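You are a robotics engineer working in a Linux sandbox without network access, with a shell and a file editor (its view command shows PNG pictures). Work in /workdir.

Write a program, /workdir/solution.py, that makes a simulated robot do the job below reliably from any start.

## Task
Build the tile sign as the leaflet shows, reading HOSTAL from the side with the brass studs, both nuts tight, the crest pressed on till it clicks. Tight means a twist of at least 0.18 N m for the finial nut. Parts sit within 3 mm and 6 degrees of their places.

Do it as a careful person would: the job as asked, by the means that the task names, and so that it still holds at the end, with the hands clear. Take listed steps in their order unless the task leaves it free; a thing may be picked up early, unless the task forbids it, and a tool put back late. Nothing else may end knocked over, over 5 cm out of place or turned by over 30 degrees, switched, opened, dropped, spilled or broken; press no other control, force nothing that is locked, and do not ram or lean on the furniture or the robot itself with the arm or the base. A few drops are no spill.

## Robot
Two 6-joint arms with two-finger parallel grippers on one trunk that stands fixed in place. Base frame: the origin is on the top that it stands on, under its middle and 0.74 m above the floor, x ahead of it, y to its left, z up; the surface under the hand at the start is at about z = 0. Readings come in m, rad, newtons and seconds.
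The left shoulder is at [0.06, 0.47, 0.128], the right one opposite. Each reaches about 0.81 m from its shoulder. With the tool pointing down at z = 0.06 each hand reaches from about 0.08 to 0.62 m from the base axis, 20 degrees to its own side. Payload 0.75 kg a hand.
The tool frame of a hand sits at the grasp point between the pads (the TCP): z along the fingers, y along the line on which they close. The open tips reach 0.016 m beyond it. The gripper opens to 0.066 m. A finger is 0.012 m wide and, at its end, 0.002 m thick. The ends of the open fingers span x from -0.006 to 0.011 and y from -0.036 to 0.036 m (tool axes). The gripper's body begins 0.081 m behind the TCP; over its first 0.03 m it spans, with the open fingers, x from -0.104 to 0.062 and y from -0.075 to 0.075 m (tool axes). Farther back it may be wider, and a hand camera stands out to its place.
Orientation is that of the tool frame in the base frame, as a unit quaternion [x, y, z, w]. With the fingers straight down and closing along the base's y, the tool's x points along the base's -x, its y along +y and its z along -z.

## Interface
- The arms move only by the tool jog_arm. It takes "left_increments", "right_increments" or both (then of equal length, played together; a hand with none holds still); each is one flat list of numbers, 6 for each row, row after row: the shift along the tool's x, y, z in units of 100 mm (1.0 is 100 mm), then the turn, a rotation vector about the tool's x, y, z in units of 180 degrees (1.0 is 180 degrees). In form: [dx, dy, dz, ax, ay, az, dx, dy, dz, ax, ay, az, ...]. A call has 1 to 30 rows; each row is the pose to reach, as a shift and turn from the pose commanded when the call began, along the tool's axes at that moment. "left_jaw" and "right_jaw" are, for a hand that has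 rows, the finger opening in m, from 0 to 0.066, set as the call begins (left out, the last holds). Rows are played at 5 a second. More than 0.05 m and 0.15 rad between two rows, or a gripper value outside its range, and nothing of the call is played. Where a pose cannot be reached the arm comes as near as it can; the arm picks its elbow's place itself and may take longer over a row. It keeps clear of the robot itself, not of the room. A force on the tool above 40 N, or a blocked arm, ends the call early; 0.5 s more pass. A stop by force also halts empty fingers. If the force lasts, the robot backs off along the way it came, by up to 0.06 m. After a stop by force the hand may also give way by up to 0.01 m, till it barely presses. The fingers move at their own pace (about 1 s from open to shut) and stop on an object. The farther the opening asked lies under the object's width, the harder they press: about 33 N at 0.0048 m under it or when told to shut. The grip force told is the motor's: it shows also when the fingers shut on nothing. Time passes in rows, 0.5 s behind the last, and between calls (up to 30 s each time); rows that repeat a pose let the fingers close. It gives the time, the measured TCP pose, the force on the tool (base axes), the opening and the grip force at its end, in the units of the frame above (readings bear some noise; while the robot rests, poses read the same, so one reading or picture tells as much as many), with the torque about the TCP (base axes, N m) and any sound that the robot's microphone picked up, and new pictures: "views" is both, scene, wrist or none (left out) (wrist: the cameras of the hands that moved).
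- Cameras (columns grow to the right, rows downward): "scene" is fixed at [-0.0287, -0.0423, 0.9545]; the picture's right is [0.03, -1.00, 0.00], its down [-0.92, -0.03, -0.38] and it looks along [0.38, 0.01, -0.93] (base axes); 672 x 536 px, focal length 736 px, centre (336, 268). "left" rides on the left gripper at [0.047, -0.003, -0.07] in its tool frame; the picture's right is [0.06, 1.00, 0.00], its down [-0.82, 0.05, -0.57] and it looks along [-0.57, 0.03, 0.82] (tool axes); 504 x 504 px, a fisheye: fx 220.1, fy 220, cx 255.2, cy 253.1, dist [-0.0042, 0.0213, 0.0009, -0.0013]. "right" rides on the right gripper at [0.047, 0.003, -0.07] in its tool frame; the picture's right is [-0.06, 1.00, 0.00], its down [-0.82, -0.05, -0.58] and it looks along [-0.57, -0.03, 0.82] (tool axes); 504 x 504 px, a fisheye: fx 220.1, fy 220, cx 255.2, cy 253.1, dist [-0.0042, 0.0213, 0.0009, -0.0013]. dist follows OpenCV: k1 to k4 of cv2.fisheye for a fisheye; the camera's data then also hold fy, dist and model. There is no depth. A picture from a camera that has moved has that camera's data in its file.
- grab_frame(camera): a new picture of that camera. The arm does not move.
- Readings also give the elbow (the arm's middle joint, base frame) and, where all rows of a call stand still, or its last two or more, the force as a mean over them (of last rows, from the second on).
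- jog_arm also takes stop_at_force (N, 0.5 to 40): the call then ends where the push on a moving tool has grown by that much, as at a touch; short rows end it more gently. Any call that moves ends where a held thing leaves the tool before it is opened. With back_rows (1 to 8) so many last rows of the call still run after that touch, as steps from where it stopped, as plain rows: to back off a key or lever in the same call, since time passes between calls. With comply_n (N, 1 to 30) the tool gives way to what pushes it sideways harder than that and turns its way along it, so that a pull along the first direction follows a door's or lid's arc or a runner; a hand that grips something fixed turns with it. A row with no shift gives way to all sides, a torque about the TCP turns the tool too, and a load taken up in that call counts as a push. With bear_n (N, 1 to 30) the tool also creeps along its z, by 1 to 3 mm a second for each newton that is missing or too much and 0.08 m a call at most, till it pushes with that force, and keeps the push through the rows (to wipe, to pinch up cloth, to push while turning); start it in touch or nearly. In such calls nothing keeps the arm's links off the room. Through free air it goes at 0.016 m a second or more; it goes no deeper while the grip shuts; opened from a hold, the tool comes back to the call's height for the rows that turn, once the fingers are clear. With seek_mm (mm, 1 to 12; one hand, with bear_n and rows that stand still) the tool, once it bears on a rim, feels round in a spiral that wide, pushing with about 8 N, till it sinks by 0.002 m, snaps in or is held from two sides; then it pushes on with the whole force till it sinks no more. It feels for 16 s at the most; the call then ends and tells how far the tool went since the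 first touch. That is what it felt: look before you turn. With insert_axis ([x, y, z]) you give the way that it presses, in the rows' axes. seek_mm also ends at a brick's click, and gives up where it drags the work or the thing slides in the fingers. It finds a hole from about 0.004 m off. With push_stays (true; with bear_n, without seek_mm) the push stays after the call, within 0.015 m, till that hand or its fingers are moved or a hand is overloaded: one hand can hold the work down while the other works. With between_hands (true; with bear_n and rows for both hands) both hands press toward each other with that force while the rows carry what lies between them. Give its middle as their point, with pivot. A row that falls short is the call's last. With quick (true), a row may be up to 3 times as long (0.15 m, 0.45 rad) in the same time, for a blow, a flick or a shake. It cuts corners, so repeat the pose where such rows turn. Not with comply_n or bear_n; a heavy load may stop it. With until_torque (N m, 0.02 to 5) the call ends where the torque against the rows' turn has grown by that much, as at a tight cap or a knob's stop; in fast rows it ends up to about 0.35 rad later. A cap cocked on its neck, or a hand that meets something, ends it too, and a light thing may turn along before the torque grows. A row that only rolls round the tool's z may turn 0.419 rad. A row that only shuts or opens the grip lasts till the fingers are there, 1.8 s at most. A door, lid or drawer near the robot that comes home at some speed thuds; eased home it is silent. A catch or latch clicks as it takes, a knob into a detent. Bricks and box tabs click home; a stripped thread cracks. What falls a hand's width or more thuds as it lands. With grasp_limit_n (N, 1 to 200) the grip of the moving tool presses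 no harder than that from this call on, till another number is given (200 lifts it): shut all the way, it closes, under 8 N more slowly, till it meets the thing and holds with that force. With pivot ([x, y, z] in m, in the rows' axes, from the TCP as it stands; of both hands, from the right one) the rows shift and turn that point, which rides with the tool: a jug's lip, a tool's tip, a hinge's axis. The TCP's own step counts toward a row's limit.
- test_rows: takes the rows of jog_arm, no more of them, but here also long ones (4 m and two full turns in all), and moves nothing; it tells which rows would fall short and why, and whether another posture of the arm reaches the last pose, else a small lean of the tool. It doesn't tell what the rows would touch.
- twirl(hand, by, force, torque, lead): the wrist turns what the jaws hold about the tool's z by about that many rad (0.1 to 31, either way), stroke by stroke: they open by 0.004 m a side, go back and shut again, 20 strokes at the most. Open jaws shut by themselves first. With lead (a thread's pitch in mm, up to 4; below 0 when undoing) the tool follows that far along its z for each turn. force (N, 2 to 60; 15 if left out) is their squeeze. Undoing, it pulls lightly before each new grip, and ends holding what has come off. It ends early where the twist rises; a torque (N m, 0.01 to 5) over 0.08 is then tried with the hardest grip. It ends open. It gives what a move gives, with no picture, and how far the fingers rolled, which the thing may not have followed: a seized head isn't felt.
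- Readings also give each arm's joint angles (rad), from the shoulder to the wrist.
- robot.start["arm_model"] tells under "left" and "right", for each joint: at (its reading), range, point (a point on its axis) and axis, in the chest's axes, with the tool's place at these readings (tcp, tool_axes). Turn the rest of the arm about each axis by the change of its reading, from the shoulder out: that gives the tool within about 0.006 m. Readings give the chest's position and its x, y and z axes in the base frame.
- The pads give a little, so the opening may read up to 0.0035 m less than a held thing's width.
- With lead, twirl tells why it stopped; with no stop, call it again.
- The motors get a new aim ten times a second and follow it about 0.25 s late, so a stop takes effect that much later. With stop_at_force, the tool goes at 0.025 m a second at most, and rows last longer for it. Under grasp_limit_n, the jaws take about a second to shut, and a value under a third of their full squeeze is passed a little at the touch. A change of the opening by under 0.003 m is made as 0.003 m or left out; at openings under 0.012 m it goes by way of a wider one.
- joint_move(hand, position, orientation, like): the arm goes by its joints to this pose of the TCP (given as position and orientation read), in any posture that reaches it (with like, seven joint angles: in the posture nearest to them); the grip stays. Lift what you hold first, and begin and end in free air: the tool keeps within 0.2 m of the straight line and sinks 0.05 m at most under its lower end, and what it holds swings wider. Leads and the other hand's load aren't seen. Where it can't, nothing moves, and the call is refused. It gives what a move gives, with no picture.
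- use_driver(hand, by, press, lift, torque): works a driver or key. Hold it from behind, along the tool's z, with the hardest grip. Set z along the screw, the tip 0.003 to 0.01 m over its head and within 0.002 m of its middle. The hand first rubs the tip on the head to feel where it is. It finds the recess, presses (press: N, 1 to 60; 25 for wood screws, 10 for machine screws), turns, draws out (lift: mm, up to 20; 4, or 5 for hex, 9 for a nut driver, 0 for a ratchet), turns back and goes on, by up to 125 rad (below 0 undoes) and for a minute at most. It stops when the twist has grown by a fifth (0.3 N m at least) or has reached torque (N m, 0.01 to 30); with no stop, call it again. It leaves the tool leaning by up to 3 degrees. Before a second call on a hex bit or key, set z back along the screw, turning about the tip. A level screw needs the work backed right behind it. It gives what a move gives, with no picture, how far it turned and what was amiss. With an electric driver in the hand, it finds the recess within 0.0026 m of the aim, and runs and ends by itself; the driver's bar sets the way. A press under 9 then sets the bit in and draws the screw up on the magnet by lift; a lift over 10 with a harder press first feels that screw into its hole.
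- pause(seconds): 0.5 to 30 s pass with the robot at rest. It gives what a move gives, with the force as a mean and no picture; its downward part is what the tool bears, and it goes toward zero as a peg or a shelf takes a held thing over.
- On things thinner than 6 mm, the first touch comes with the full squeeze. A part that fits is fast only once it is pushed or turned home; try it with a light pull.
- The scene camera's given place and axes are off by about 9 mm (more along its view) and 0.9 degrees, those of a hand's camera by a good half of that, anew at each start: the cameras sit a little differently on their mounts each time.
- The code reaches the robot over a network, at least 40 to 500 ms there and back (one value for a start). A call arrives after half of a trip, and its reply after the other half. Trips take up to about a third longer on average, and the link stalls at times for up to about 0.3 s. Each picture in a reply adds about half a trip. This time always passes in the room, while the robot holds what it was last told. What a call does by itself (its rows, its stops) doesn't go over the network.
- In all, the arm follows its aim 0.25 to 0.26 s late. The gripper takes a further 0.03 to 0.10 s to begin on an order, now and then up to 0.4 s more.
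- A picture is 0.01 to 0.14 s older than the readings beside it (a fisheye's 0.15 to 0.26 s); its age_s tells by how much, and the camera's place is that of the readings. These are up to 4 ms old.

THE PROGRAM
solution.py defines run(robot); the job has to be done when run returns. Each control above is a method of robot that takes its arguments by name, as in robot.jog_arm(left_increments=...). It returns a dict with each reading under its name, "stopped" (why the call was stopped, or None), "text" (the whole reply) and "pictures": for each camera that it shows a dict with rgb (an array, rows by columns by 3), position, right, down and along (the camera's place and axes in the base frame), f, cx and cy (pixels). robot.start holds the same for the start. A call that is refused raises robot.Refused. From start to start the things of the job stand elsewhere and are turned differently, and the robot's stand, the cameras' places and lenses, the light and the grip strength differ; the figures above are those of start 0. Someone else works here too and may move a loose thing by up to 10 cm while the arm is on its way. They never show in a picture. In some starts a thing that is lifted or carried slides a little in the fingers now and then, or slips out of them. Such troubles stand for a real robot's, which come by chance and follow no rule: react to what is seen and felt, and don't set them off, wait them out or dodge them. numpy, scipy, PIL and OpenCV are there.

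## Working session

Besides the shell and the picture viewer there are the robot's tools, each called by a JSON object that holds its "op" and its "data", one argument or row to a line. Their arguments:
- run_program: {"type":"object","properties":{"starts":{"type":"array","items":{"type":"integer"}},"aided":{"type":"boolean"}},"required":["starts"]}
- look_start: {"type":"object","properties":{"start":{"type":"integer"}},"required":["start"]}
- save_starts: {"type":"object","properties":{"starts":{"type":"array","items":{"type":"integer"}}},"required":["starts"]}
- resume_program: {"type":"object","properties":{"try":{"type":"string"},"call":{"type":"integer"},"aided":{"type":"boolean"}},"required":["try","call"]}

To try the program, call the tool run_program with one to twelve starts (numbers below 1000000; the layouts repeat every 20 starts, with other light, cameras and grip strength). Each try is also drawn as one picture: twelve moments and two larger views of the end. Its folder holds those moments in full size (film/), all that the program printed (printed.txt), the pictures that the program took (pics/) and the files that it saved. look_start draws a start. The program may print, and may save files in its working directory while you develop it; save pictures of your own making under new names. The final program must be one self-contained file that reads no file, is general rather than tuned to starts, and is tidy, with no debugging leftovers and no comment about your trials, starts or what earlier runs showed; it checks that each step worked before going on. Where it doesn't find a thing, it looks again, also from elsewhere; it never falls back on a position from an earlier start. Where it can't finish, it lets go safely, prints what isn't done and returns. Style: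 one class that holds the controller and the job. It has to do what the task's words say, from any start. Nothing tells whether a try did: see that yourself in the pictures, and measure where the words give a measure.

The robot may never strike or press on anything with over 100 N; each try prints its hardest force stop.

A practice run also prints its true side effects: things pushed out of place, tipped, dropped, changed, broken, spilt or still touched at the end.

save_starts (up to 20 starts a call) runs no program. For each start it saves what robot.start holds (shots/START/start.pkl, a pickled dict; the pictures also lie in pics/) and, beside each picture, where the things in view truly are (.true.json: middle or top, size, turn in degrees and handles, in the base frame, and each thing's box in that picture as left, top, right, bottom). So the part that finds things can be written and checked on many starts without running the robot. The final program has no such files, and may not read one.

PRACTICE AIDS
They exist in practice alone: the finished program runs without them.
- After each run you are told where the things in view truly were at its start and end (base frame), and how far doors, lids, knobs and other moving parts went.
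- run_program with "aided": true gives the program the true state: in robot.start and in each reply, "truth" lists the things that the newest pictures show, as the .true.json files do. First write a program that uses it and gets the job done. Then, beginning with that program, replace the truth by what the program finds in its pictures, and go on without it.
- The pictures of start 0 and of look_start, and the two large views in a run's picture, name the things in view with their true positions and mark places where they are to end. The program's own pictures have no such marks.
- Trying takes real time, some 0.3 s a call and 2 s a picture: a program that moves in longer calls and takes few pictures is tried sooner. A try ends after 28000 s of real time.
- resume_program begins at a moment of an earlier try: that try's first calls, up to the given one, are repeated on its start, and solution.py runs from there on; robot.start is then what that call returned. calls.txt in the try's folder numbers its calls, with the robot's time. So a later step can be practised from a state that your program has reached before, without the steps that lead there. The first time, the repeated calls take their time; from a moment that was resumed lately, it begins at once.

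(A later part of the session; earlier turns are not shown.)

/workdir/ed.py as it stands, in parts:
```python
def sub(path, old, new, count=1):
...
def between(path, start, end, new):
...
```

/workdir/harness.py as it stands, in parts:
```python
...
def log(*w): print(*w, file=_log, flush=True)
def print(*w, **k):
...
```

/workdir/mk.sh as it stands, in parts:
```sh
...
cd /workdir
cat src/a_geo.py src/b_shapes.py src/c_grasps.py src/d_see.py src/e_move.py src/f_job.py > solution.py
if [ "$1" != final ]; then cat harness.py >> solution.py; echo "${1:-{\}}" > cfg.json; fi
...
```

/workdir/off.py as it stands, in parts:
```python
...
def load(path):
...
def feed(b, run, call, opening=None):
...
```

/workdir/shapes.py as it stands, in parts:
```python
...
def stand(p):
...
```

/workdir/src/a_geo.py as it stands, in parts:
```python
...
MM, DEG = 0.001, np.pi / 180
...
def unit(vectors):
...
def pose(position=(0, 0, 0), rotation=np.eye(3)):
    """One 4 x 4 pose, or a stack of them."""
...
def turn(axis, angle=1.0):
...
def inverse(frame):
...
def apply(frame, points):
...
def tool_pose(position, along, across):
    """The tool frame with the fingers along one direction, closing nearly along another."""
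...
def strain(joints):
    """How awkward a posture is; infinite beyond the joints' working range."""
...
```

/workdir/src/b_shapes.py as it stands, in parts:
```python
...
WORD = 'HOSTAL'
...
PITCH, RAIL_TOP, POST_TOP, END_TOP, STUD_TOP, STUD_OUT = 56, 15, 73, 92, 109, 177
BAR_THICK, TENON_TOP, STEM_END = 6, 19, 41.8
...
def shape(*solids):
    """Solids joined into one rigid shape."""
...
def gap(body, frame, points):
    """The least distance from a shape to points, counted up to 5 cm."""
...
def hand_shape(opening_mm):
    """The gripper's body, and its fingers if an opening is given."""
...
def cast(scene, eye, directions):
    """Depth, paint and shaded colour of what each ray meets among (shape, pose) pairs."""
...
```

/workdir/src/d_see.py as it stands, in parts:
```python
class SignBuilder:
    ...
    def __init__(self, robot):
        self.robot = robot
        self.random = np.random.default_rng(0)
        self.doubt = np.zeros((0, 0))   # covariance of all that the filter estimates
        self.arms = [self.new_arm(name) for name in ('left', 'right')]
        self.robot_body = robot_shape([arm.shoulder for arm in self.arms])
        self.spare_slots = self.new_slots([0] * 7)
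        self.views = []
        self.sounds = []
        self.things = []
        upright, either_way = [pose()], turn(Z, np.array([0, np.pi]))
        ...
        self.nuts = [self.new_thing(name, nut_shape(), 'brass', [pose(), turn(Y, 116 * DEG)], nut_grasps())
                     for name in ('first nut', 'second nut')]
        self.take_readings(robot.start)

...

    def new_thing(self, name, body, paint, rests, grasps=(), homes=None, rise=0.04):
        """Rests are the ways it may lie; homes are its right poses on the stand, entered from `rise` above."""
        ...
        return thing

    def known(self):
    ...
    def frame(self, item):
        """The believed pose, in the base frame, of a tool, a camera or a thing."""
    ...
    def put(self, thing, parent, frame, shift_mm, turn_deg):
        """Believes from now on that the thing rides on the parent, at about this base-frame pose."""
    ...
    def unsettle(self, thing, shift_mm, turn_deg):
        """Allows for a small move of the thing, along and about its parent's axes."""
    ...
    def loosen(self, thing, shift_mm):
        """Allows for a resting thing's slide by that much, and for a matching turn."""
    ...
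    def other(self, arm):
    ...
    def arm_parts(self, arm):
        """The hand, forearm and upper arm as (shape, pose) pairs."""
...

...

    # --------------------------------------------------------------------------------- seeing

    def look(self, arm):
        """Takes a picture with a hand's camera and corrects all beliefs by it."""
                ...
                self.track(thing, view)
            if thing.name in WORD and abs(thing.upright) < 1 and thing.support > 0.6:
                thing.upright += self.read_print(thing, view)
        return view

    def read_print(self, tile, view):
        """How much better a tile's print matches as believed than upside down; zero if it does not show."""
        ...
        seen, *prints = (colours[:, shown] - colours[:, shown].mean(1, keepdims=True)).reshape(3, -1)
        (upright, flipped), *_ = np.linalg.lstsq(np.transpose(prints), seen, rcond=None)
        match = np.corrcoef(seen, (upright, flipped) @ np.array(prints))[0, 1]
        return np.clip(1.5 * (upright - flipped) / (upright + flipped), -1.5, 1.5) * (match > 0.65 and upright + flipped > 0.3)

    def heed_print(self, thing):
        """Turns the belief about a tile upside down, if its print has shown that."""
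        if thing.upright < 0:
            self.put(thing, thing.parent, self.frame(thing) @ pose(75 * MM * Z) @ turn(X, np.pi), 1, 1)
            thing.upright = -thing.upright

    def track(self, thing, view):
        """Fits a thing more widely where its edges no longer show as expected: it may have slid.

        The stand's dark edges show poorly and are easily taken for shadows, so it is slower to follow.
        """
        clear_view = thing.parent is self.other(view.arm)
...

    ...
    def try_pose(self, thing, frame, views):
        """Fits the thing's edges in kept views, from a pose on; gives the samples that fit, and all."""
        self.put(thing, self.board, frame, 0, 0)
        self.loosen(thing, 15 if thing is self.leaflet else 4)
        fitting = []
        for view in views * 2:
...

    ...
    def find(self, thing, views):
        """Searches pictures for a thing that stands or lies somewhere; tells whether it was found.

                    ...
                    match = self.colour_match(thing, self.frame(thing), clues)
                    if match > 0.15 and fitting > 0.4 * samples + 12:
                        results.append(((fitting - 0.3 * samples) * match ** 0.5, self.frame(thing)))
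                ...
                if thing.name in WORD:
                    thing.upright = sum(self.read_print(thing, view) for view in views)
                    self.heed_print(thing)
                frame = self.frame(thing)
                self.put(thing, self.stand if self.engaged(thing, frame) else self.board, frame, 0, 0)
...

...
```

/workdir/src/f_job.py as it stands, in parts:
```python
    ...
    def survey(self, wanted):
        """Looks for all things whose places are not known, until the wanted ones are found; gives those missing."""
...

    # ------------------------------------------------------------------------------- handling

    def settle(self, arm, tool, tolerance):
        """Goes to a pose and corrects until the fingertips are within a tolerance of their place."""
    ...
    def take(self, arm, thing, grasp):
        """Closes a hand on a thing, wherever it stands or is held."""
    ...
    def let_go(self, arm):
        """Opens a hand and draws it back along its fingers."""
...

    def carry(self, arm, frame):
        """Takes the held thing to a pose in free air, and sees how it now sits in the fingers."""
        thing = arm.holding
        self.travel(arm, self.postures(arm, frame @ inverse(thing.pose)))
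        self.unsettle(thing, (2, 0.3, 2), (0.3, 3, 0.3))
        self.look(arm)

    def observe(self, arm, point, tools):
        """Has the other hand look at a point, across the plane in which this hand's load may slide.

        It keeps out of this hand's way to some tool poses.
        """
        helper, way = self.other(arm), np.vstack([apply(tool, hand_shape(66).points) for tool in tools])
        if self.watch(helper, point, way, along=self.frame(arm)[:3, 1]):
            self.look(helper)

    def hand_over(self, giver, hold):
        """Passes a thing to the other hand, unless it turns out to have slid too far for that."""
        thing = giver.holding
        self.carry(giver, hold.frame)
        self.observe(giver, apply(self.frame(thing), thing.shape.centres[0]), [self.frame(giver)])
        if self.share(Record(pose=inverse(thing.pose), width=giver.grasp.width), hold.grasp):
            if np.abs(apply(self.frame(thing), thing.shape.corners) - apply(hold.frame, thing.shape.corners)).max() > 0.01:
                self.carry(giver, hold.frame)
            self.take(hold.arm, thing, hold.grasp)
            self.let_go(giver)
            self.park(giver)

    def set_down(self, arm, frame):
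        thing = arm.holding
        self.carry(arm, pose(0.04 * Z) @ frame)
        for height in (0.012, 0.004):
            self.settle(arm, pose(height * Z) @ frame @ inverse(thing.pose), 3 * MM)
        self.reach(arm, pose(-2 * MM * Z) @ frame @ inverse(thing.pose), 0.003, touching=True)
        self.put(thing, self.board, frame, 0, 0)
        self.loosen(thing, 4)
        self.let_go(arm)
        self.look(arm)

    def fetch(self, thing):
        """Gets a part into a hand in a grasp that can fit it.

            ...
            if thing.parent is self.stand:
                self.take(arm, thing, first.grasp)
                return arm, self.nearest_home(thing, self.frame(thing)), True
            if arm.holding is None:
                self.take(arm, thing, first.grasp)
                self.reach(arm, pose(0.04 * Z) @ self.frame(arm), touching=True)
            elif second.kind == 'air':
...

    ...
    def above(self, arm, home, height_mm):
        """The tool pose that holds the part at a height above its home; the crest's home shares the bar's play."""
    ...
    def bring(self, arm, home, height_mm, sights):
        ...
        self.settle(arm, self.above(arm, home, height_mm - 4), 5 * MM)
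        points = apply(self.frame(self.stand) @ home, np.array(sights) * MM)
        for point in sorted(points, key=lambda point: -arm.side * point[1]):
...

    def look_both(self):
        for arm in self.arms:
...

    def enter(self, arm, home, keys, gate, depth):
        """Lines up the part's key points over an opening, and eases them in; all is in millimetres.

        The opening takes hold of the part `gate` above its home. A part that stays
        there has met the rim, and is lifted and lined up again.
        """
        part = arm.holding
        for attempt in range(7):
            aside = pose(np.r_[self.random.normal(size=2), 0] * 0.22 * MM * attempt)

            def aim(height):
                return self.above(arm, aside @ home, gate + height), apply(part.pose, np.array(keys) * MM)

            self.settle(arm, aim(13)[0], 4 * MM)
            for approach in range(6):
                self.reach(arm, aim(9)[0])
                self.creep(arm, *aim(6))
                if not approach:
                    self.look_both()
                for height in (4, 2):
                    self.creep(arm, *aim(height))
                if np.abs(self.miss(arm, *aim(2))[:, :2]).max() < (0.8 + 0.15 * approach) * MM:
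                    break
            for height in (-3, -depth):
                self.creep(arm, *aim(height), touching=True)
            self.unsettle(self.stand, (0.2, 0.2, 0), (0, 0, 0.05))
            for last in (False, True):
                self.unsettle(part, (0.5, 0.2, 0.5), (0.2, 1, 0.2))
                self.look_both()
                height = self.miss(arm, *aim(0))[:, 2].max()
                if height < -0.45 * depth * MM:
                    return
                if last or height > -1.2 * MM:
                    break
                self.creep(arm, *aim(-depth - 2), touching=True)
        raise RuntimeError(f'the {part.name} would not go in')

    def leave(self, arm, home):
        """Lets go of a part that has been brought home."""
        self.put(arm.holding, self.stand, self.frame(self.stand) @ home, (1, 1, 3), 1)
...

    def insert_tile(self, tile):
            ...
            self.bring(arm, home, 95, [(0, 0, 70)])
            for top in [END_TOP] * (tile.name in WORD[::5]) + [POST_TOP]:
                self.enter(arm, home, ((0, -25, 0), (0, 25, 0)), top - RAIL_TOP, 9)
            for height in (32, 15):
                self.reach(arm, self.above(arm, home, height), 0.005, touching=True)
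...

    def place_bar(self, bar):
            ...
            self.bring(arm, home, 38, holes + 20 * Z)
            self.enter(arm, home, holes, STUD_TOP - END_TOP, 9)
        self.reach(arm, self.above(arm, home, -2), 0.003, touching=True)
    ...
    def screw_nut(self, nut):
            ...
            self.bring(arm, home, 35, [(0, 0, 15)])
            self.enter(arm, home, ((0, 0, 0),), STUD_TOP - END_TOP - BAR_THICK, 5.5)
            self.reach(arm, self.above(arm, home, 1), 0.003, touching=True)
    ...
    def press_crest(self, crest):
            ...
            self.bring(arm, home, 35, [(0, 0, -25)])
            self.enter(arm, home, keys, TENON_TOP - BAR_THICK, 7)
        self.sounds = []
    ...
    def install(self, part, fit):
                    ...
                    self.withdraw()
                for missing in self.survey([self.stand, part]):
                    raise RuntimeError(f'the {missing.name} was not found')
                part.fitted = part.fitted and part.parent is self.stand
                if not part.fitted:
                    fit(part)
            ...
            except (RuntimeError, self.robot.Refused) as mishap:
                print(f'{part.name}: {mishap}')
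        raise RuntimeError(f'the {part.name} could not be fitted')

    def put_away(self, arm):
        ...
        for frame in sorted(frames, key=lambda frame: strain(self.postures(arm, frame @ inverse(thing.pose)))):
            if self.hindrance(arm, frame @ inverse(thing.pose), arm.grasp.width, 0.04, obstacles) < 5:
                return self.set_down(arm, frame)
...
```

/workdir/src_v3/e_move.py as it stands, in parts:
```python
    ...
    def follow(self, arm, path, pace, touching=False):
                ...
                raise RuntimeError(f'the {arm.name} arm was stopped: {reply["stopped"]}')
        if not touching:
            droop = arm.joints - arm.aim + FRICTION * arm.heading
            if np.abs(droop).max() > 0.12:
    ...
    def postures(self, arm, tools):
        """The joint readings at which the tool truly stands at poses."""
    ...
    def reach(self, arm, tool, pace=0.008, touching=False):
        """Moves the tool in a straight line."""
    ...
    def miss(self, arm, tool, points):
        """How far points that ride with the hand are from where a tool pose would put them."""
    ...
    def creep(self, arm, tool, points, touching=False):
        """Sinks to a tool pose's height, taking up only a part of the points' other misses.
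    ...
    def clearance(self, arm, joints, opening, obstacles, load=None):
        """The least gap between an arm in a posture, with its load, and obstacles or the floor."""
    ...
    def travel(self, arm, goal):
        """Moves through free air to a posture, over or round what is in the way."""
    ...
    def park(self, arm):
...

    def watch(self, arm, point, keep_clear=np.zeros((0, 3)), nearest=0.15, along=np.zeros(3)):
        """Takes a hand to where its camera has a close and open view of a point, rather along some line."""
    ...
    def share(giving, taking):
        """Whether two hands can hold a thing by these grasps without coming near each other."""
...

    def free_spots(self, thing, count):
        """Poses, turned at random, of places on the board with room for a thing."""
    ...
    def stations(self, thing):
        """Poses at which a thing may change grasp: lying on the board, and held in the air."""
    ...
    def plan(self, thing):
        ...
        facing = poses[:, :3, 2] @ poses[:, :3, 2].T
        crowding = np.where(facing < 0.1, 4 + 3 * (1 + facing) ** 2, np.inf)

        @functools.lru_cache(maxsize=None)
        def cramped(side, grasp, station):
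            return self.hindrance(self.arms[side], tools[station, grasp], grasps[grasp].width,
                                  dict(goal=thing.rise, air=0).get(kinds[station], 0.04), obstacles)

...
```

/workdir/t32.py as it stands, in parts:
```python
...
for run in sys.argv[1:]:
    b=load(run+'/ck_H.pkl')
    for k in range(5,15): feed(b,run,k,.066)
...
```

```bash
cd /workdir; cat > t35.py <<'E'
import re,glob,collections
C=collections.defaultdict(list)
for f in sorted(glob.glob('runs/02[89]_*/log.txt')):
    st=None; S=collections.OrderedDict()
    for l in open(f):
        if l.startswith('=='): st=l.split(' at')[0][3:]; S[st]=''
        for k,c in ((' creep ','c'),(' look','L'),(' reach ','r'),(' travel ','T'),(' jaws ','j'),(' roll ','o')):
            if k in l and l.strip().startswith('#'): S[st]+=c
    for st,s in S.items():
        i=s.find('c')
        if i>0: C[st.split()[-1]].append(re.sub('[jo].*','',s[i:]).replace('LL','|').replace('r',' r').replace(' r r',' R'))
for k,v in C.items():
    print(k); 
    for s in v: print('    ',s[:150])
E
python t35.py
```

```text
H
     c|cccc| Rc|cccc| R r
     c|cccc| Rc|cccc| R r
     c|cc rccc rccc rccc rccccc| Rc|cccc| R r
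     c|cccc| Rc|cccc| R r
     c|cc rccc rccccc| Rc|cccc| R r
     c|cccc| Rc|cccc| R r
     c|cccc| Rc|cc rccccc| R r
     c|cccc| Rc|cccc| R r
     c|cc rccccc| Rc|cccc| R r
     c|cccc| Rc|cccc| R r
     c|cc rccccc| Rc|cc rccccc| R r
     c|cc rccccc| Rc|cc rccccc| R r
     c|cccc| Rc|cccc| R r
O
     c|cc rccccc| R r
     c|cc rccc rccc rccccc| R r
     c|cc rccccc|c| R r
     c|cccc| R r
     c|cc rccc rccc rccc rccccc| Rc|cc rccc rccccc| R r
     c|cccc| R r
     c|cc rccc rccc rccccc| R r
     c|cc rccccc| R r
     c|cc rccccc| R r
     c|cccc| R r
     c|cccc| R r
     c|cccc| R r
     c|cccc| R r
S
     c|cccc| R r
     c|cccc| R r
     c|cc rccccc| R r
     c|cc rccc rccccc| R r
     c|cc rccccc| R r
     c|cccc| R r
     c|cccc| R r
     c|cc rccccc| R r
     c|cc rccc rccc rccccc| Rc|cc rccc rccccc|c| R r
     c|cccc| R r
     c|cccc|c| Rc|cc rccccc| R r
     c|cccc| R r
     c|cccc| R r
T
     c|cccc| R r
     c|cc rccc rccccc| R R rc|cc rccccc| R r
     c|cc rccccc| R r
     c|cc rccc rccccc| R r
     c|cccc|c| R r
     c|cc rccc rccc rccccc| R r
     c|cccc| R r
     c|cc rccccc| R r
     c|cccc| R r
     c|cc rccccc| R r
     c|cccc| R r
     c|cc rccccc| R r
     c|cc rccccc| R r
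A
     c|cccc| R r
     c|cc rccc rccc rccc rccccc| R r
     c|cc rccc rccccc|c| Rc|cc rccc rccc rccccc| R r
     c|cccc|c| Rc|cc rccc rccc rccccc| R r
     c|cc rccccc| R r
     c|cccc| R r
     c|cccc| R r
     c|cc rccccc| R r
     c|cccc| R r
     c|cc rccccc|c| Rc|cc rccccc|c| Rc|cc rccc rccccc| R r
     c|cc rccccc| R r
     c|cc rccc rccccc| R r
     c|cccc| R r
L
     c|cccc| Rc|cccc| R r
     c|cccc| Rc|cccc| R r
     c|cc rccc rccccc| Rc|cccc| R r
     c|cc rccccc| Rc|cccc| R r
     c|cc rccccc| Rc|cccc| R r
     c|cc rccccc| Rc|cccc| R r
     c|cc rccccc| Rc|cc rccccc| R r
     c|cc rccccc| Rc|cc rccc rccccc| Rc|cccc| R r
     c|cc rccccc| Rc|cccc| R r
     c|cccc| Rc|cccc| R r
     c|cc rccccc| Rc|cc rccccc| R r
     c|cccc| Rc|cc rccc rccc rccc rccccc| R Rc|cccc| R rc|cc rccc rccc rccc rccc
     c|cc rccccc| Rc|cccc| R r
bar
     c|cccc| r
     c|cc rccccc| r
     c|cccc| r
     c|cc rccc rccccc|c| r
     c|cc rccc rccc rccc rccccc| r
     c|cc rccc rccc rccccc| r
     c|cccc| r
     c|cc rccccc| r
     c|cc rccccc| Rc|cccc| Rc|cccc| Rc|cccc| Rc|cc rccc rccc rccccc| R rc|cccc| Rc|cccc|
     c|cc rccc rccc rccccc| Rc|cc rccc rccc rccccc| r
     c|cc rccccc| r
     c|cccc| r
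     c|cc rccccc|c| r
nut
     c|cccc|T
     c|cccc|T
     c|cccc|c|T
     c|cc rccccc|T
     c|cc rccccc|T
     c|cccc|T
     c|cccc|T
     c|cc rccccc|T
     c|cccc|T
     c|cccc|T
     c|cccc|T
     c|cccc|T
     c|cccc| rT
     c|cccc| rT
     c|cccc| rT
     c|cccc| rT
     c|cc rccccc| rT
     c|cc rccccc| rT
     c|cccc| rT
     c|cccc| rT
     c|cc rccccc| rT
     c|cccc| rT
     c|cccc| rT
     c|cccc| rT
     c|cccc| rT
     c|cccc| rT
crest
     c|cc rccccc|cc
     c|cc rccc rccccc| R rc|cccc|cc
     c|cccc| Rc|cccc| Rc|cccc| Rc|cc rccc rccccc| Rc|cccc| Rc|cccc| Rc|cccc|
     c|cccc|c| Rc|cccc|cc
     c|cc rccc rccccc|cc
     c|cccc|cc
     c|cccc|cc
     c|cccc|cc
     c|cccc|cc
     c|cccc|cc
     c|cccc|cc
     c|cccc|cc
     c|cc rccccc|cc
```

```bash
cd /workdir; cat > /tmp/e.py <<'E'
from ed import *
# print handling
sub('d_see.py',"""            if thing.name in WORD and abs(thing.upright) < 1 and thing.support > 0.6:
                thing.upright += self.read_print(thing, view)
""","")
between('d_see.py',"        (upright, flipped), *_","    def track(",'''        (upright, flipped), *_ = np.linalg.lstsq(np.transpose(prints), seen, rcond=None)
        if upright + flipped < 0.3 or np.corrcoef(seen, np.dot((upright, flipped), prints))[0, 1] < 0.65:
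            return 0
        return 1.5 * np.clip((upright - flipped) / (upright + flipped), -1, 1)

    def heed_print(self, tile, views):
        """Adds up what views show of a tile's print; turns the belief upside down if that fits better."""
        tile.upright += sum(self.read_print(tile, view) for view in views)
        if tile.upright >= 0:
            return False
        self.put(tile, tile.parent, self.frame(tile) @ pose(75 * MM * Z) @ turn(X, np.pi), 1, 1)
        tile.upright = -tile.upright
        return True

''')
sub('d_see.py',"""                    thing.upright = sum(self.read_print(thing, view) for view in views)
                    self.heed_print(thing)
""","""                    thing.upright = 0 if thing.tumbled else 1
                    self.heed_print(thing, views)
""")
# follow
sub('e_move.py',"        if not touching:\n            droop","        if not touching and np.linalg.norm(reply[arm.name + '_wrist_force']) < 11:\n            droop")
between('e_move.py',"    def watch(","    # ---------------------------------------------------------------------------","""    def watch(self, arm, point, keep_clear=np.zeros((0, 3)), nearest=0.15, lines=np.zeros((1, 3))):
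        \"\"\"Takes a hand to where its camera has a close and open view of a point, rather along one of some lines.\"\"\"
        count = 2000
        toward = unit(self.random.normal(size=(count, 3)) * (1, 1, 0.4) - 0.9 * Z)
        ranges = self.random.triangular(nearest, nearest, 0.45, count)
        eyes = point - ranges[:, None] * toward
        tools = tool_pose(eyes, toward, self.random.normal(size=(count, 3))) @ pose(-arm.camera.pose[:3, 3])
        joints = self.postures(arm, tools)
        costs = strain(joints) + 12 * ranges + 0.1 * np.abs(joints - arm.joints).sum(1)
        costs += 4 * (toward[:, 2] + 0.6) ** 2 - 3 * np.minimum((toward @ lines.T).max(1), 0.6)
        obstacles = np.vstack([self.obstacles(arm), keep_clear])
        scene = [(thing.shape, self.frame(thing)) for thing in self.known()] + self.arm_parts(self.other(arm))
        for k in np.argsort(costs)[:np.isfinite(costs).sum()]:
            sights = unit(point + 0.012 * np.r_[np.eye(3), -np.eye(3)] - eyes[k])
            if (cast(scene, eyes[k], sights)[0] > ranges[k] - 0.045).all() and (
                    self.clearance(arm, joints[k], arm.opening, obstacles) > 0.04):
                self.travel(arm, joints[k])
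                return True
        return False

""")
sub('e_move.py',"dict(goal=thing.rise, air=0).get(kinds[station], 0.04), obstacles)","rises[kinds[station]], obstacles)")
sub('e_move.py',"        @functools.lru_cache(maxsize=None)\n        def cramped","        rises = dict(start=self.lift_for(thing), goal=thing.rise, board=LIFT, air=0)\n\n        @functools.lru_cache(maxsize=None)\n        def cramped")
sub('e_move.py',"        crowding = np.where(facing < 0.1, 4 + 3 * (1 + facing) ** 2, np.inf)\n\n","        crowding = np.where(facing < 0.1, 4 + 3 * (1 + facing) ** 2, np.inf)\n")
sub('e_move.py',"    def free_spots(",'''    def lift_for(self, thing):
        """How far a thing is to be lifted from where it is: out of the stand, if it has got in there."""
        centre = apply(self.frame(thing), thing.shape.centres[:1])
        return thing.rise if gap(self.stand.shape, self.frame(self.stand), centre) < 0.03 else LIFT

    def free_spots(''')
sub('a_geo.py',"TOUR = ","LIFT = 0.04\nTOUR = ")
sub('d_see.py',"homes=None, rise=0.04","homes=None, rise=LIFT")
between('f_job.py',"    def carry(","    def set_down(",'''    def carry(self, arm, frame):
        """Takes the held thing to a pose in free air, and sees whether it has slid in the fingers."""
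        self.travel(arm, self.postures(arm, frame @ inverse(arm.holding.pose)))
        self.look(arm)

    def observe(self, arm, points, tools=(), lines=None):
        """Has the other hand look at points of this hand's load, by default across the plane in which it may slide.

        It keeps out of this hand's way to some tool poses.
        """
        helper, tool = self.other(arm), self.frame(arm)
        way = np.vstack([apply(each, hand_shape(66).points) for each in (tool, *tools)])
        self.unsettle(arm.holding, (2.5, 0.3, 2.5), (0.3, 3, 0.3))
        for point in sorted(points, key=lambda point: -arm.side * point[1]):
            if self.watch(helper, point, way, lines=np.outer((1, -1), tool[:3, 1]) if lines is None else lines):
                self.look(helper)

    def show_print(self, arm):
        """Holds a tile up with its face toward the other hand's camera, to see which way up it is."""
        tile, frames = arm.holding, self.stations(arm.holding)[1]
        tools = frames @ inverse(tile.pose)
        self.carry(arm, frames[np.argmin(
            strain(self.postures(arm, tools)) + 2 * tools[:, 2, 2] + 4 * frames[:, :3, 0] @ (0, -arm.side, 0.5))])
        self.observe(arm, apply(self.frame(tile), tile.shape.centres[:1]), lines=self.frame(tile)[None, :3, 0])
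        if self.heed_print(tile, self.views[-1:]):
            arm.grasp = Record(width=arm.grasp.width, cost=0, final=False)

    def hand_over(self, giver, hold):
        """Passes a thing to the other hand, unless it turns out to have slid too far for that."""
        thing, corners = giver.holding, giver.holding.shape.corners
        self.carry(giver, hold.frame)
        self.observe(giver, apply(self.frame(thing), thing.shape.centres[:1]))
        if self.share(Record(pose=inverse(thing.pose), width=giver.grasp.width), hold.grasp):
            if np.abs(apply(self.frame(thing), corners) - apply(hold.frame, corners)).max() > 0.01:
                self.carry(giver, hold.frame)
            self.take(hold.arm, thing, hold.grasp)
            self.let_go(giver)
            self.park(giver)

''')
sub('f_job.py',"        self.carry(arm, pose(0.04 * Z) @ frame)","        self.carry(arm, pose(LIFT * Z) @ frame)")
sub('f_job.py',"        self.put(thing, self.board, frame, 0, 0)\n        self.loosen(thing, 4)","        self.put(thing, self.board, frame, 0, 0)\n        thing.tumbled = False\n        self.loosen(thing, 4)")
sub('f_job.py',"""                self.take(arm, thing, first.grasp)
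                self.reach(arm, pose(0.04 * Z) @ self.frame(arm), touching=True)
""","""                self.take(arm, thing, first.grasp)
                self.reach(arm, pose(self.lift_for(thing) * Z) @ self.frame(arm), touching=True)
            elif thing.upright < 1:
                self.show_print(arm)
""")
between('f_job.py',"        points = apply(self.frame(self.stand) @ home, np.array(sights)","    def look_both","""        self.observe(arm, apply(self.frame(self.stand) @ home, np.array(sights) * MM),
                     [self.above(arm, home, height) for height in (0, height_mm / 2)])

""")
between('f_job.py',"    def enter(","    def leave(",'''    def enter(self, arm, home, keys, gate, depth):
        """Lines up the part's key points over an opening, and eases them in by a depth; all is in millimetres.

        The opening takes hold of the part `gate` above its home. A part that lags
        behind the hand's aim has met a rim, and is lifted and lined up again.
        """
        part = arm.holding

        def aim(height):
            return self.above(arm, aside @ home, gate + height), apply(part.pose, np.array(keys) * MM)

        def level():
            return self.miss(arm, *aim(0))[:, 2].max() / MM

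        for attempt in range(7):
            aside = pose(np.r_[self.random.normal(size=2), 0] * 0.22 * MM * attempt)
            self.settle(arm, aim(13)[0], 4 * MM)
            for approach in range(6):
                self.reach(arm, aim(9)[0])
                self.creep(arm, *aim(6))
                if not approach:
                    self.look_both()
                for height in (4, 2):
                    self.creep(arm, *aim(height))
                if np.abs(self.miss(arm, *aim(2))[:, :2]).max() < (0.8 + 0.15 * approach) * MM:
                    break
            for height in np.arange(-3, -depth - 9, -4):
                self.creep(arm, *aim(height), touching=True)
                if not -depth - 1.5 < level() < height + 6:
                    break
            self.unsettle(self.stand, (0.2, 0.2, 0), (0, 0, 0.05))
            self.unsettle(part, (0.7, 0.2, 0.7), (0.2, 1.3, 0.2))
            self.look_both()
            if level() < -depth:
                return
            self.reach(arm, pose((9 - level()) * MM * Z) @ self.frame(arm), touching=True)
        raise RuntimeError(f'the {part.name} would not go in')

''')
sub('f_job.py',"""            for top in [END_TOP] * (tile.name in WORD[::5]) + [POST_TOP]:
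                self.enter(arm, home, ((0, -25, 0), (0, 25, 0)), top - RAIL_TOP, 9)
""","""            top = END_TOP if tile.name in (WORD[0], WORD[-1]) else POST_TOP
            self.enter(arm, home, ((0, -25, 0), (0, 25, 0)), top - RAIL_TOP, top - POST_TOP + 7)
""")
sub('f_job.py',"STUD_TOP - END_TOP, 9)","STUD_TOP - END_TOP, 4.5)")
sub('f_job.py',"STUD_TOP - END_TOP - BAR_THICK, 5.5)","STUD_TOP - END_TOP - BAR_THICK, 2.5)")
sub('f_job.py',"TENON_TOP - BAR_THICK, 7)","TENON_TOP - BAR_THICK, 3.2)")
sub('f_job.py',"""                for missing in self.survey([self.stand, part]):
                    raise RuntimeError(f'the {missing.name} was not found')
""","""                missing = self.survey([self.stand, part])
                if missing:
                    raise RuntimeError(f'the {missing[0].name} was not found')
""")
sub('f_job.py',"                print(f'{part.name}: {mishap}')\n","                print(f'{part.name}: {mishap}')\n                part.tumbled |= part.pose is None\n")
sub('f_job.py',"arm.grasp.width, 0.04, obstacles)","arm.grasp.width, LIFT, obstacles)")
E
PYTHONPATH=. python /tmp/e.py && ./mk.sh '{"save":1}' && python t30.py 028_start25 028_start38 029_start41
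```

```text
leafl 0.4 ; stand 0.6 ; bar 0.4 ; H 0.3 [1.4, 1.4]; O 0.1 [1.3, 1.3, 1.3]; S 0.2 [1.5, 1.5]; T 0.4 [0.9, 1.3]; A 0.5 [1.4, 1.5]; L 582.0 []; crest 0.3 ; first 0.5 ; secon 0.4 ; rss 249 30.5
leafl 0.9 ; stand 1.4 ; bar 1.1 ; H 1.0 [1.5, 1.4]; O 0.6 [1.3, 1.4, 1.4]; S 0.3 [1.5, 1.5]; T 1.1 [1.0, 0.6, 1.1]; A 0.5 [1.4, 1.5, 1.5]; L 0.5 [1.5, 1.5]; crest 1.0 ; first 1.4 ; secon 19.1 ; rss 249 27.5
leafl 0.4 ; stand 0.3 ; bar 0.4 ; H 0.3 [1.5, 1.4]; O 0.2 [1.3, 1.2, 1.3]; S 0.3 [1.5, 1.5]; T 0.2 [1.1, 1.0, 1.2]; A 0.3 [1.4, 1.5, 1.5]; L 0.2 [1.5, 1.5]; crest 0.5 ; first 0.5 ; secon 0.4 ; rss 249 27.4
```

```bash
cd /workdir; cat > t36.py <<'E'
from off import *
for run,name in (('028_start25','L'),('028_start38','second nut')):
    b=load(run+'/ck_H.pkl')
    t=next(t for t in b.things if t.name==name); old=b.frame(t)
    for k in range(5,15): feed(b,run,k,.066)
    print(run, old[:3,3], old[:3,2], [ (o.name,b.frame(o)[:3,3].round(3).tolist()) for o in b.nuts])
    orig=b.try_pose
    def tp(thing,frame,views):
        r=orig(thing,frame,views); print('   ',frame[:3,3],'->',b.frame(thing)[:3,3],b.frame(thing)[:3,2].round(2),r); return r
    b.try_pose=tp
    ocm=b.colour_match
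    def cm(thing,frame,clues):
        r=ocm(thing,frame,clues); print('      cm',frame[:3,3],round(r,2)); return r
    b.colour_match=cm
    b.find(t,b.views[-10:]); print(b.frame(t)[:3,3])
E
python t36.py; grep -n "find L\|find second" runs/028_start25/log.txt runs/028_start38/log.txt | head -30
```

```text
028_start25 [ 0.262 -0.172  0.011] [0.002 0.001 1.   ] [('first nut', [0.479, 0.29, 0.012]), ('second nut', [0.412, -0.184, 0.013])]
      cm [0.357 0.418 0.012] -0.39
      cm [0.357 0.418 0.012] -0.43
      cm [ 0.362 -0.179  0.012] -0.48
      cm [ 0.362 -0.179  0.012] -0.46
      cm [ 0.306 -0.26   0.012] -0.37
      cm [ 0.306 -0.26   0.012] -0.46
      cm [0.301 0.337 0.012] -0.34
      cm [0.301 0.337 0.012] -0.41
      cm [0.4   0.329 0.012] -0.47
      cm [0.4   0.329 0.012] -0.39
      cm [ 0.262 -0.172  0.012] 0.15
      cm [ 0.262 -0.172  0.012] -0.33
      cm [ 0.262 -0.172  0.012] 0.15
    [ 0.262 -0.172  0.012] -> [ 0.262 -0.172  0.011] [0. 0. 1.] (np.int64(335), 375)
      cm [ 0.262 -0.172  0.011] 0.15
      cm [0.603 0.142 0.004] -0.18
      cm [0.561 0.204 0.004] -0.37
      cm [0.152 0.41  0.016] 0.27
    [0.152 0.41  0.016] -> [0.159 0.411 0.016] [0.11 0.99 0.02] (np.int64(5), 15)
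      cm [0.159 0.411 0.016] 0.19
      cm [0.17  0.482 0.016] 0.29
    [0.17  0.482 0.016] -> [0.166 0.482 0.016] [-0.07 -1.    0.  ] (np.int64(26), 33)
      cm [0.166 0.482 0.016] 0.17
      cm [0.659 0.128 0.025] 0.0
      cm [0.702 0.188 0.025] 0.0
      cm [0.918 0.171 0.025] 0.0
      cm [0.932 0.098 0.025] 0.0
[0.166 0.482 0.016]
028_start38 [ 0.359 -0.522  0.017] [-0.049 -0.901 -0.431] [('first nut', [0.463, 0.153, 0.013]), ('second nut', [0.359, -0.522, 0.017])]
      cm [ 0.362 -0.534  0.   ] 0.63
    [ 0.362 -0.534  0.   ] -> [ 0.359 -0.53   0.   ] [-0.05  0.16  0.99] (np.int64(58), 103)
      cm [ 0.359 -0.53   0.   ] 0.6
      cm [ 0.362 -0.535  0.   ] 0.53
    [ 0.362 -0.535  0.   ] -> [ 0.36  -0.531  0.   ] [-0.    0.23  0.97] (np.int64(61), 95)
      cm [ 0.36  -0.531  0.   ] 0.63
      cm [ 0.356 -0.523  0.018] 0.71
    [ 0.356 -0.523  0.018] -> [ 0.358 -0.521  0.018] [-0.06 -0.91 -0.4 ] (np.int64(58), 95)
      cm [ 0.358 -0.521  0.018] 0.62
      cm [ 0.348 -0.529  0.018] 0.6
    [ 0.348 -0.529  0.018] -> [ 0.355 -0.525  0.017] [ 0.53 -0.64 -0.55] (np.int64(54), 86)
      cm [ 0.355 -0.525  0.017] 0.7
      cm [ 0.347 -0.539  0.018] 0.56
    [ 0.347 -0.539  0.018] -> [ 0.353 -0.526  0.018] [ 0.76 -0.38 -0.53] (np.int64(51), 93)
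      cm [ 0.353 -0.526  0.018] 0.58
      cm [ 0.353 -0.547  0.018] 0.59
    [ 0.353 -0.547  0.018] -> [ 0.353 -0.542  0.018] [ 0.47  0.73 -0.49] (np.int64(33), 104)
      cm [ 0.353 -0.542  0.018] 0.54
      cm [ 0.363 -0.548  0.018] 0.57
    [ 0.363 -0.548  0.018] -> [ 0.364 -0.545  0.015] [-0.33  0.87 -0.37] (np.int64(59), 142)
      cm [ 0.364 -0.545  0.015] 0.52
      cm [ 0.371 -0.542  0.018] 0.52
    [ 0.371 -0.542  0.018] -> [ 0.37  -0.546  0.021] [-0.85  0.29 -0.43] (np.int64(41), 119)
      cm [ 0.37  -0.546  0.021] 0.36
      cm [ 0.372 -0.532  0.018] 0.56
    [ 0.372 -0.532  0.018] -> [ 0.367 -0.522  0.018] [-0.74 -0.44 -0.52] (np.int64(44), 104)
      cm [ 0.367 -0.522  0.018] 0.51
      cm [ 0.366 -0.524  0.018] 0.57
    [ 0.366 -0.524  0.018] -> [ 0.359 -0.523  0.017] [-0.1  -0.88 -0.46] (np.int64(57), 87)
      cm [ 0.359 -0.523  0.017] 0.62
[ 0.36  -0.531  0.   ]
runs/028_start25/log.txt:42:      find L [ 0.3 -0.2  0. ] [-0. -0.  1.] 331 371 0.18
runs/028_start25/log.txt:57:      find second nut [ 0.4 -0.2  0. ] [0. 0. 1.] 143 157 0.85
runs/028_start25/log.txt:58:      find second nut [ 0.4 -0.2  0. ] [ 0. -0.  1.] 136 153 0.83
runs/028_start25/log.txt:59:      find second nut [ 0.4 -0.2  0. ] [-0.9  0.  -0.4] 75 127 0.75
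runs/028_start25/log.txt:60:      find second nut [ 0.4 -0.2  0. ] [-0.9 -0.  -0.5] 78 124 0.57
runs/028_start25/log.txt:61:      find second nut [ 0.4 -0.2  0. ] [-0.8 -0.  -0.5] 68 114 0.64
runs/028_start25/log.txt:62:      find second nut [ 0.4 -0.2  0. ] [-0.8  0.1 -0.6] 75 118 0.61
runs/028_start25/log.txt:63:      find second nut [ 0.4 -0.2  0. ] [-0.9  0.  -0.5] 44 119 0.71
runs/028_start25/log.txt:64:      find second nut [ 0.4 -0.2  0. ] [-0.7 -0.1 -0.7] 66 101 0.66
runs/028_start25/log.txt:65:      find second nut [ 0.4 -0.2  0. ] [-0.9 -0.  -0.4] 81 117 0.82
runs/028_start25/log.txt:66:      find second nut [ 0.4 -0.2  0. ] [-0.9 -0.  -0.4] 79 122 0.81
runs/028_start38/log.txt:42:      find L [ 0.3 -0.3  0. ] [-0. -0.  1.] 296 316 0.43
runs/028_start38/log.txt:57:      find second nut [ 0.4 -0.5  0. ] [-0.2 -0.   1. ] 43 100 0.6
runs/028_start38/log.txt:58:      find second nut [ 0.4 -0.5 -0. ] [ 0.2 -0.1  1. ] 49 87 0.67
runs/028_start38/log.txt:59:      find second nut [ 0.4 -0.5  0. ] [-0.9  0.  -0.4] 57 79 0.66
runs/028_start38/log.txt:60:      find second nut [ 0.4 -0.5  0. ] [-0.9 -0.  -0.5] 49 70 0.68
runs/028_start38/log.txt:61:      find second nut [ 0.4 -0.5  0. ] [-0.8  0.  -0.5] 52 86 0.62
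runs/028_start38/log.txt:62:      find second nut [ 0.4 -0.5  0. ] [-0.9 -0.  -0.5] 26 97 0.55
runs/028_start38/log.txt:63:      find second nut [ 0.4 -0.5  0. ] [-0.9 -0.  -0.4] 37 105 0.49
runs/028_start38/log.txt:64:      find second nut [ 0.4 -0.5  0. ] [-0.9  0.  -0.4] 38 98 0.38
runs/028_start38/log.txt:65:      find second nut [ 0.4 -0.5  0. ] [-0.9  0.  -0.4] 47 112 0.43
runs/028_start38/log.txt:66:      find second nut [ 0.4 -0.5  0. ] [-0.9  0.  -0.5] 47 69 0.64
```

```bash
cd /workdir; for n in H O S T A L bar crest stand; do echo -n "$n: "; for f in runs/02[3-8]_*/log.txt; do grep "find $n " $f | awk '{print $NF}' | sort -rn | head -1; done | sort -n | head -12 | tr '\n' ' '; echo; done; python t31.py 028_start25 028_start38 028_start23
```

```text
H: 0.33 0.35 0.39 0.4 0.42 0.45 0.45 0.47 0.47 0.47 0.49 0.5 
O: 0.42 0.53 0.53 0.53 0.54 0.55 0.55 0.55 0.56 0.57 0.57 0.59 
S: 0.27 0.35 0.38 0.39 0.4 0.43 0.43 0.43 0.44 0.44 0.45 0.46 
T: 0.44 0.47 0.48 0.5 0.51 0.51 0.53 0.54 0.55 0.56 0.56 0.59 
A: 0.25 0.3 0.31 0.31 0.33 0.34 0.35 0.37 0.38 0.39 0.4 0.43 
L: 0.18 0.33 0.34 0.36 0.37 0.37 0.42 0.43 0.44 0.45 0.46 0.47 
bar: 0.48 0.49 0.49 0.52 0.57 0.58 0.65 0.66 0.76 0.77 0.77 0.82 
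crest: 0.49 0.7 0.71 0.72 0.72 0.73 0.73 0.75 0.75 0.75 0.75 0.78 
stand: 0.58 0.68 0.71 0.71 0.73 0.74 0.75 0.76 0.76 0.77 0.79 0.8 
```

View /workdir/v/a.jpg

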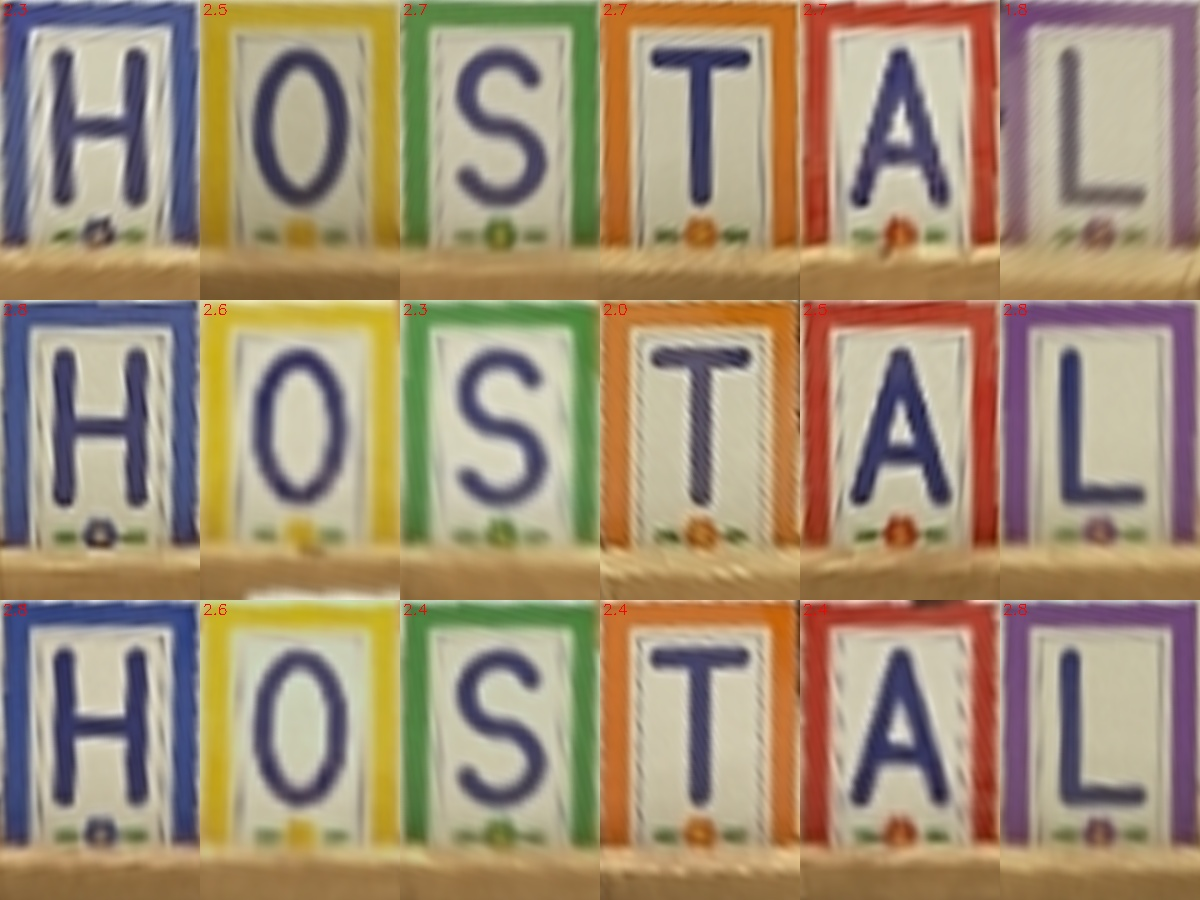

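```bash
cd /workdir; cat > /tmp/e.py <<'E'
from ed import *
sub('d_see.py',"if match > 0.15 and fitting > 0.4 * samples + 12:","if match > 0.08 and match * (fitting - 0.4 * samples - 8) > 3:")
sub('f_job.py',"    # ------------------------------------------------------------------------------- handling",'''    def look_closer(self, thing):
        """Finds a small or fallen thing anew in pictures from close by, which show better how it lies."""
        point = apply(self.frame(thing), thing.shape.centres[0])
        arm, kept = self.arms[int(point[1] < 0)], self.views[-1]
        self.park(self.other(arm))
        self.views = []
        for line in (X, Y, -Y):
            if self.watch(arm, point, nearest=0.17, lines=line[None]):
                self.look(arm)
        if self.views and not self.find(thing, self.views):
            raise RuntimeError(f'the {thing.name} is not where it seemed to be')

    # ------------------------------------------------------------------------------- handling'''.replace(", kept = self.arms[int(point[1] < 0)], self.views[-1]"," = self.arms[int(point[1] < 0)]"))
sub('f_job.py',"""                part.fitted = part.fitted and part.parent is self.stand
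""","""                if part.parent is self.board and (part.tumbled or part.paint == 'brass'):
                    self.look_closer(part)
                part.fitted = part.fitted and part.parent is self.stand
""")
E
PYTHONPATH=. python /tmp/e.py && ./mk.sh '{"save":1}' && grep -n "def look_closer" -A14 src/f_job.py; free -m
```

```text
44:    def look_closer(self, thing):
45-        """Finds a small or fallen thing anew in pictures from close by, which show better how it lies."""
46-        point = apply(self.frame(thing), thing.shape.centres[0])
47-        arm = self.arms[int(point[1] < 0)]
48-        self.park(self.other(arm))
49-        self.views = []
50-        for line in (X, Y, -Y):
51-            if self.watch(arm, point, nearest=0.17, lines=line[None]):
52-                self.look(arm)
53-        if self.views and not self.find(thing, self.views):
54-            raise RuntimeError(f'the {thing.name} is not where it seemed to be')
55-
56-    # ------------------------------------------------------------------------------- handling
57-
58-    def settle(self, arm, tool, tolerance):
               total        used        free      shared  buff/cache   available
Mem:            3984         358        3429          13         428        3626
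Swap:              0           0           0
```

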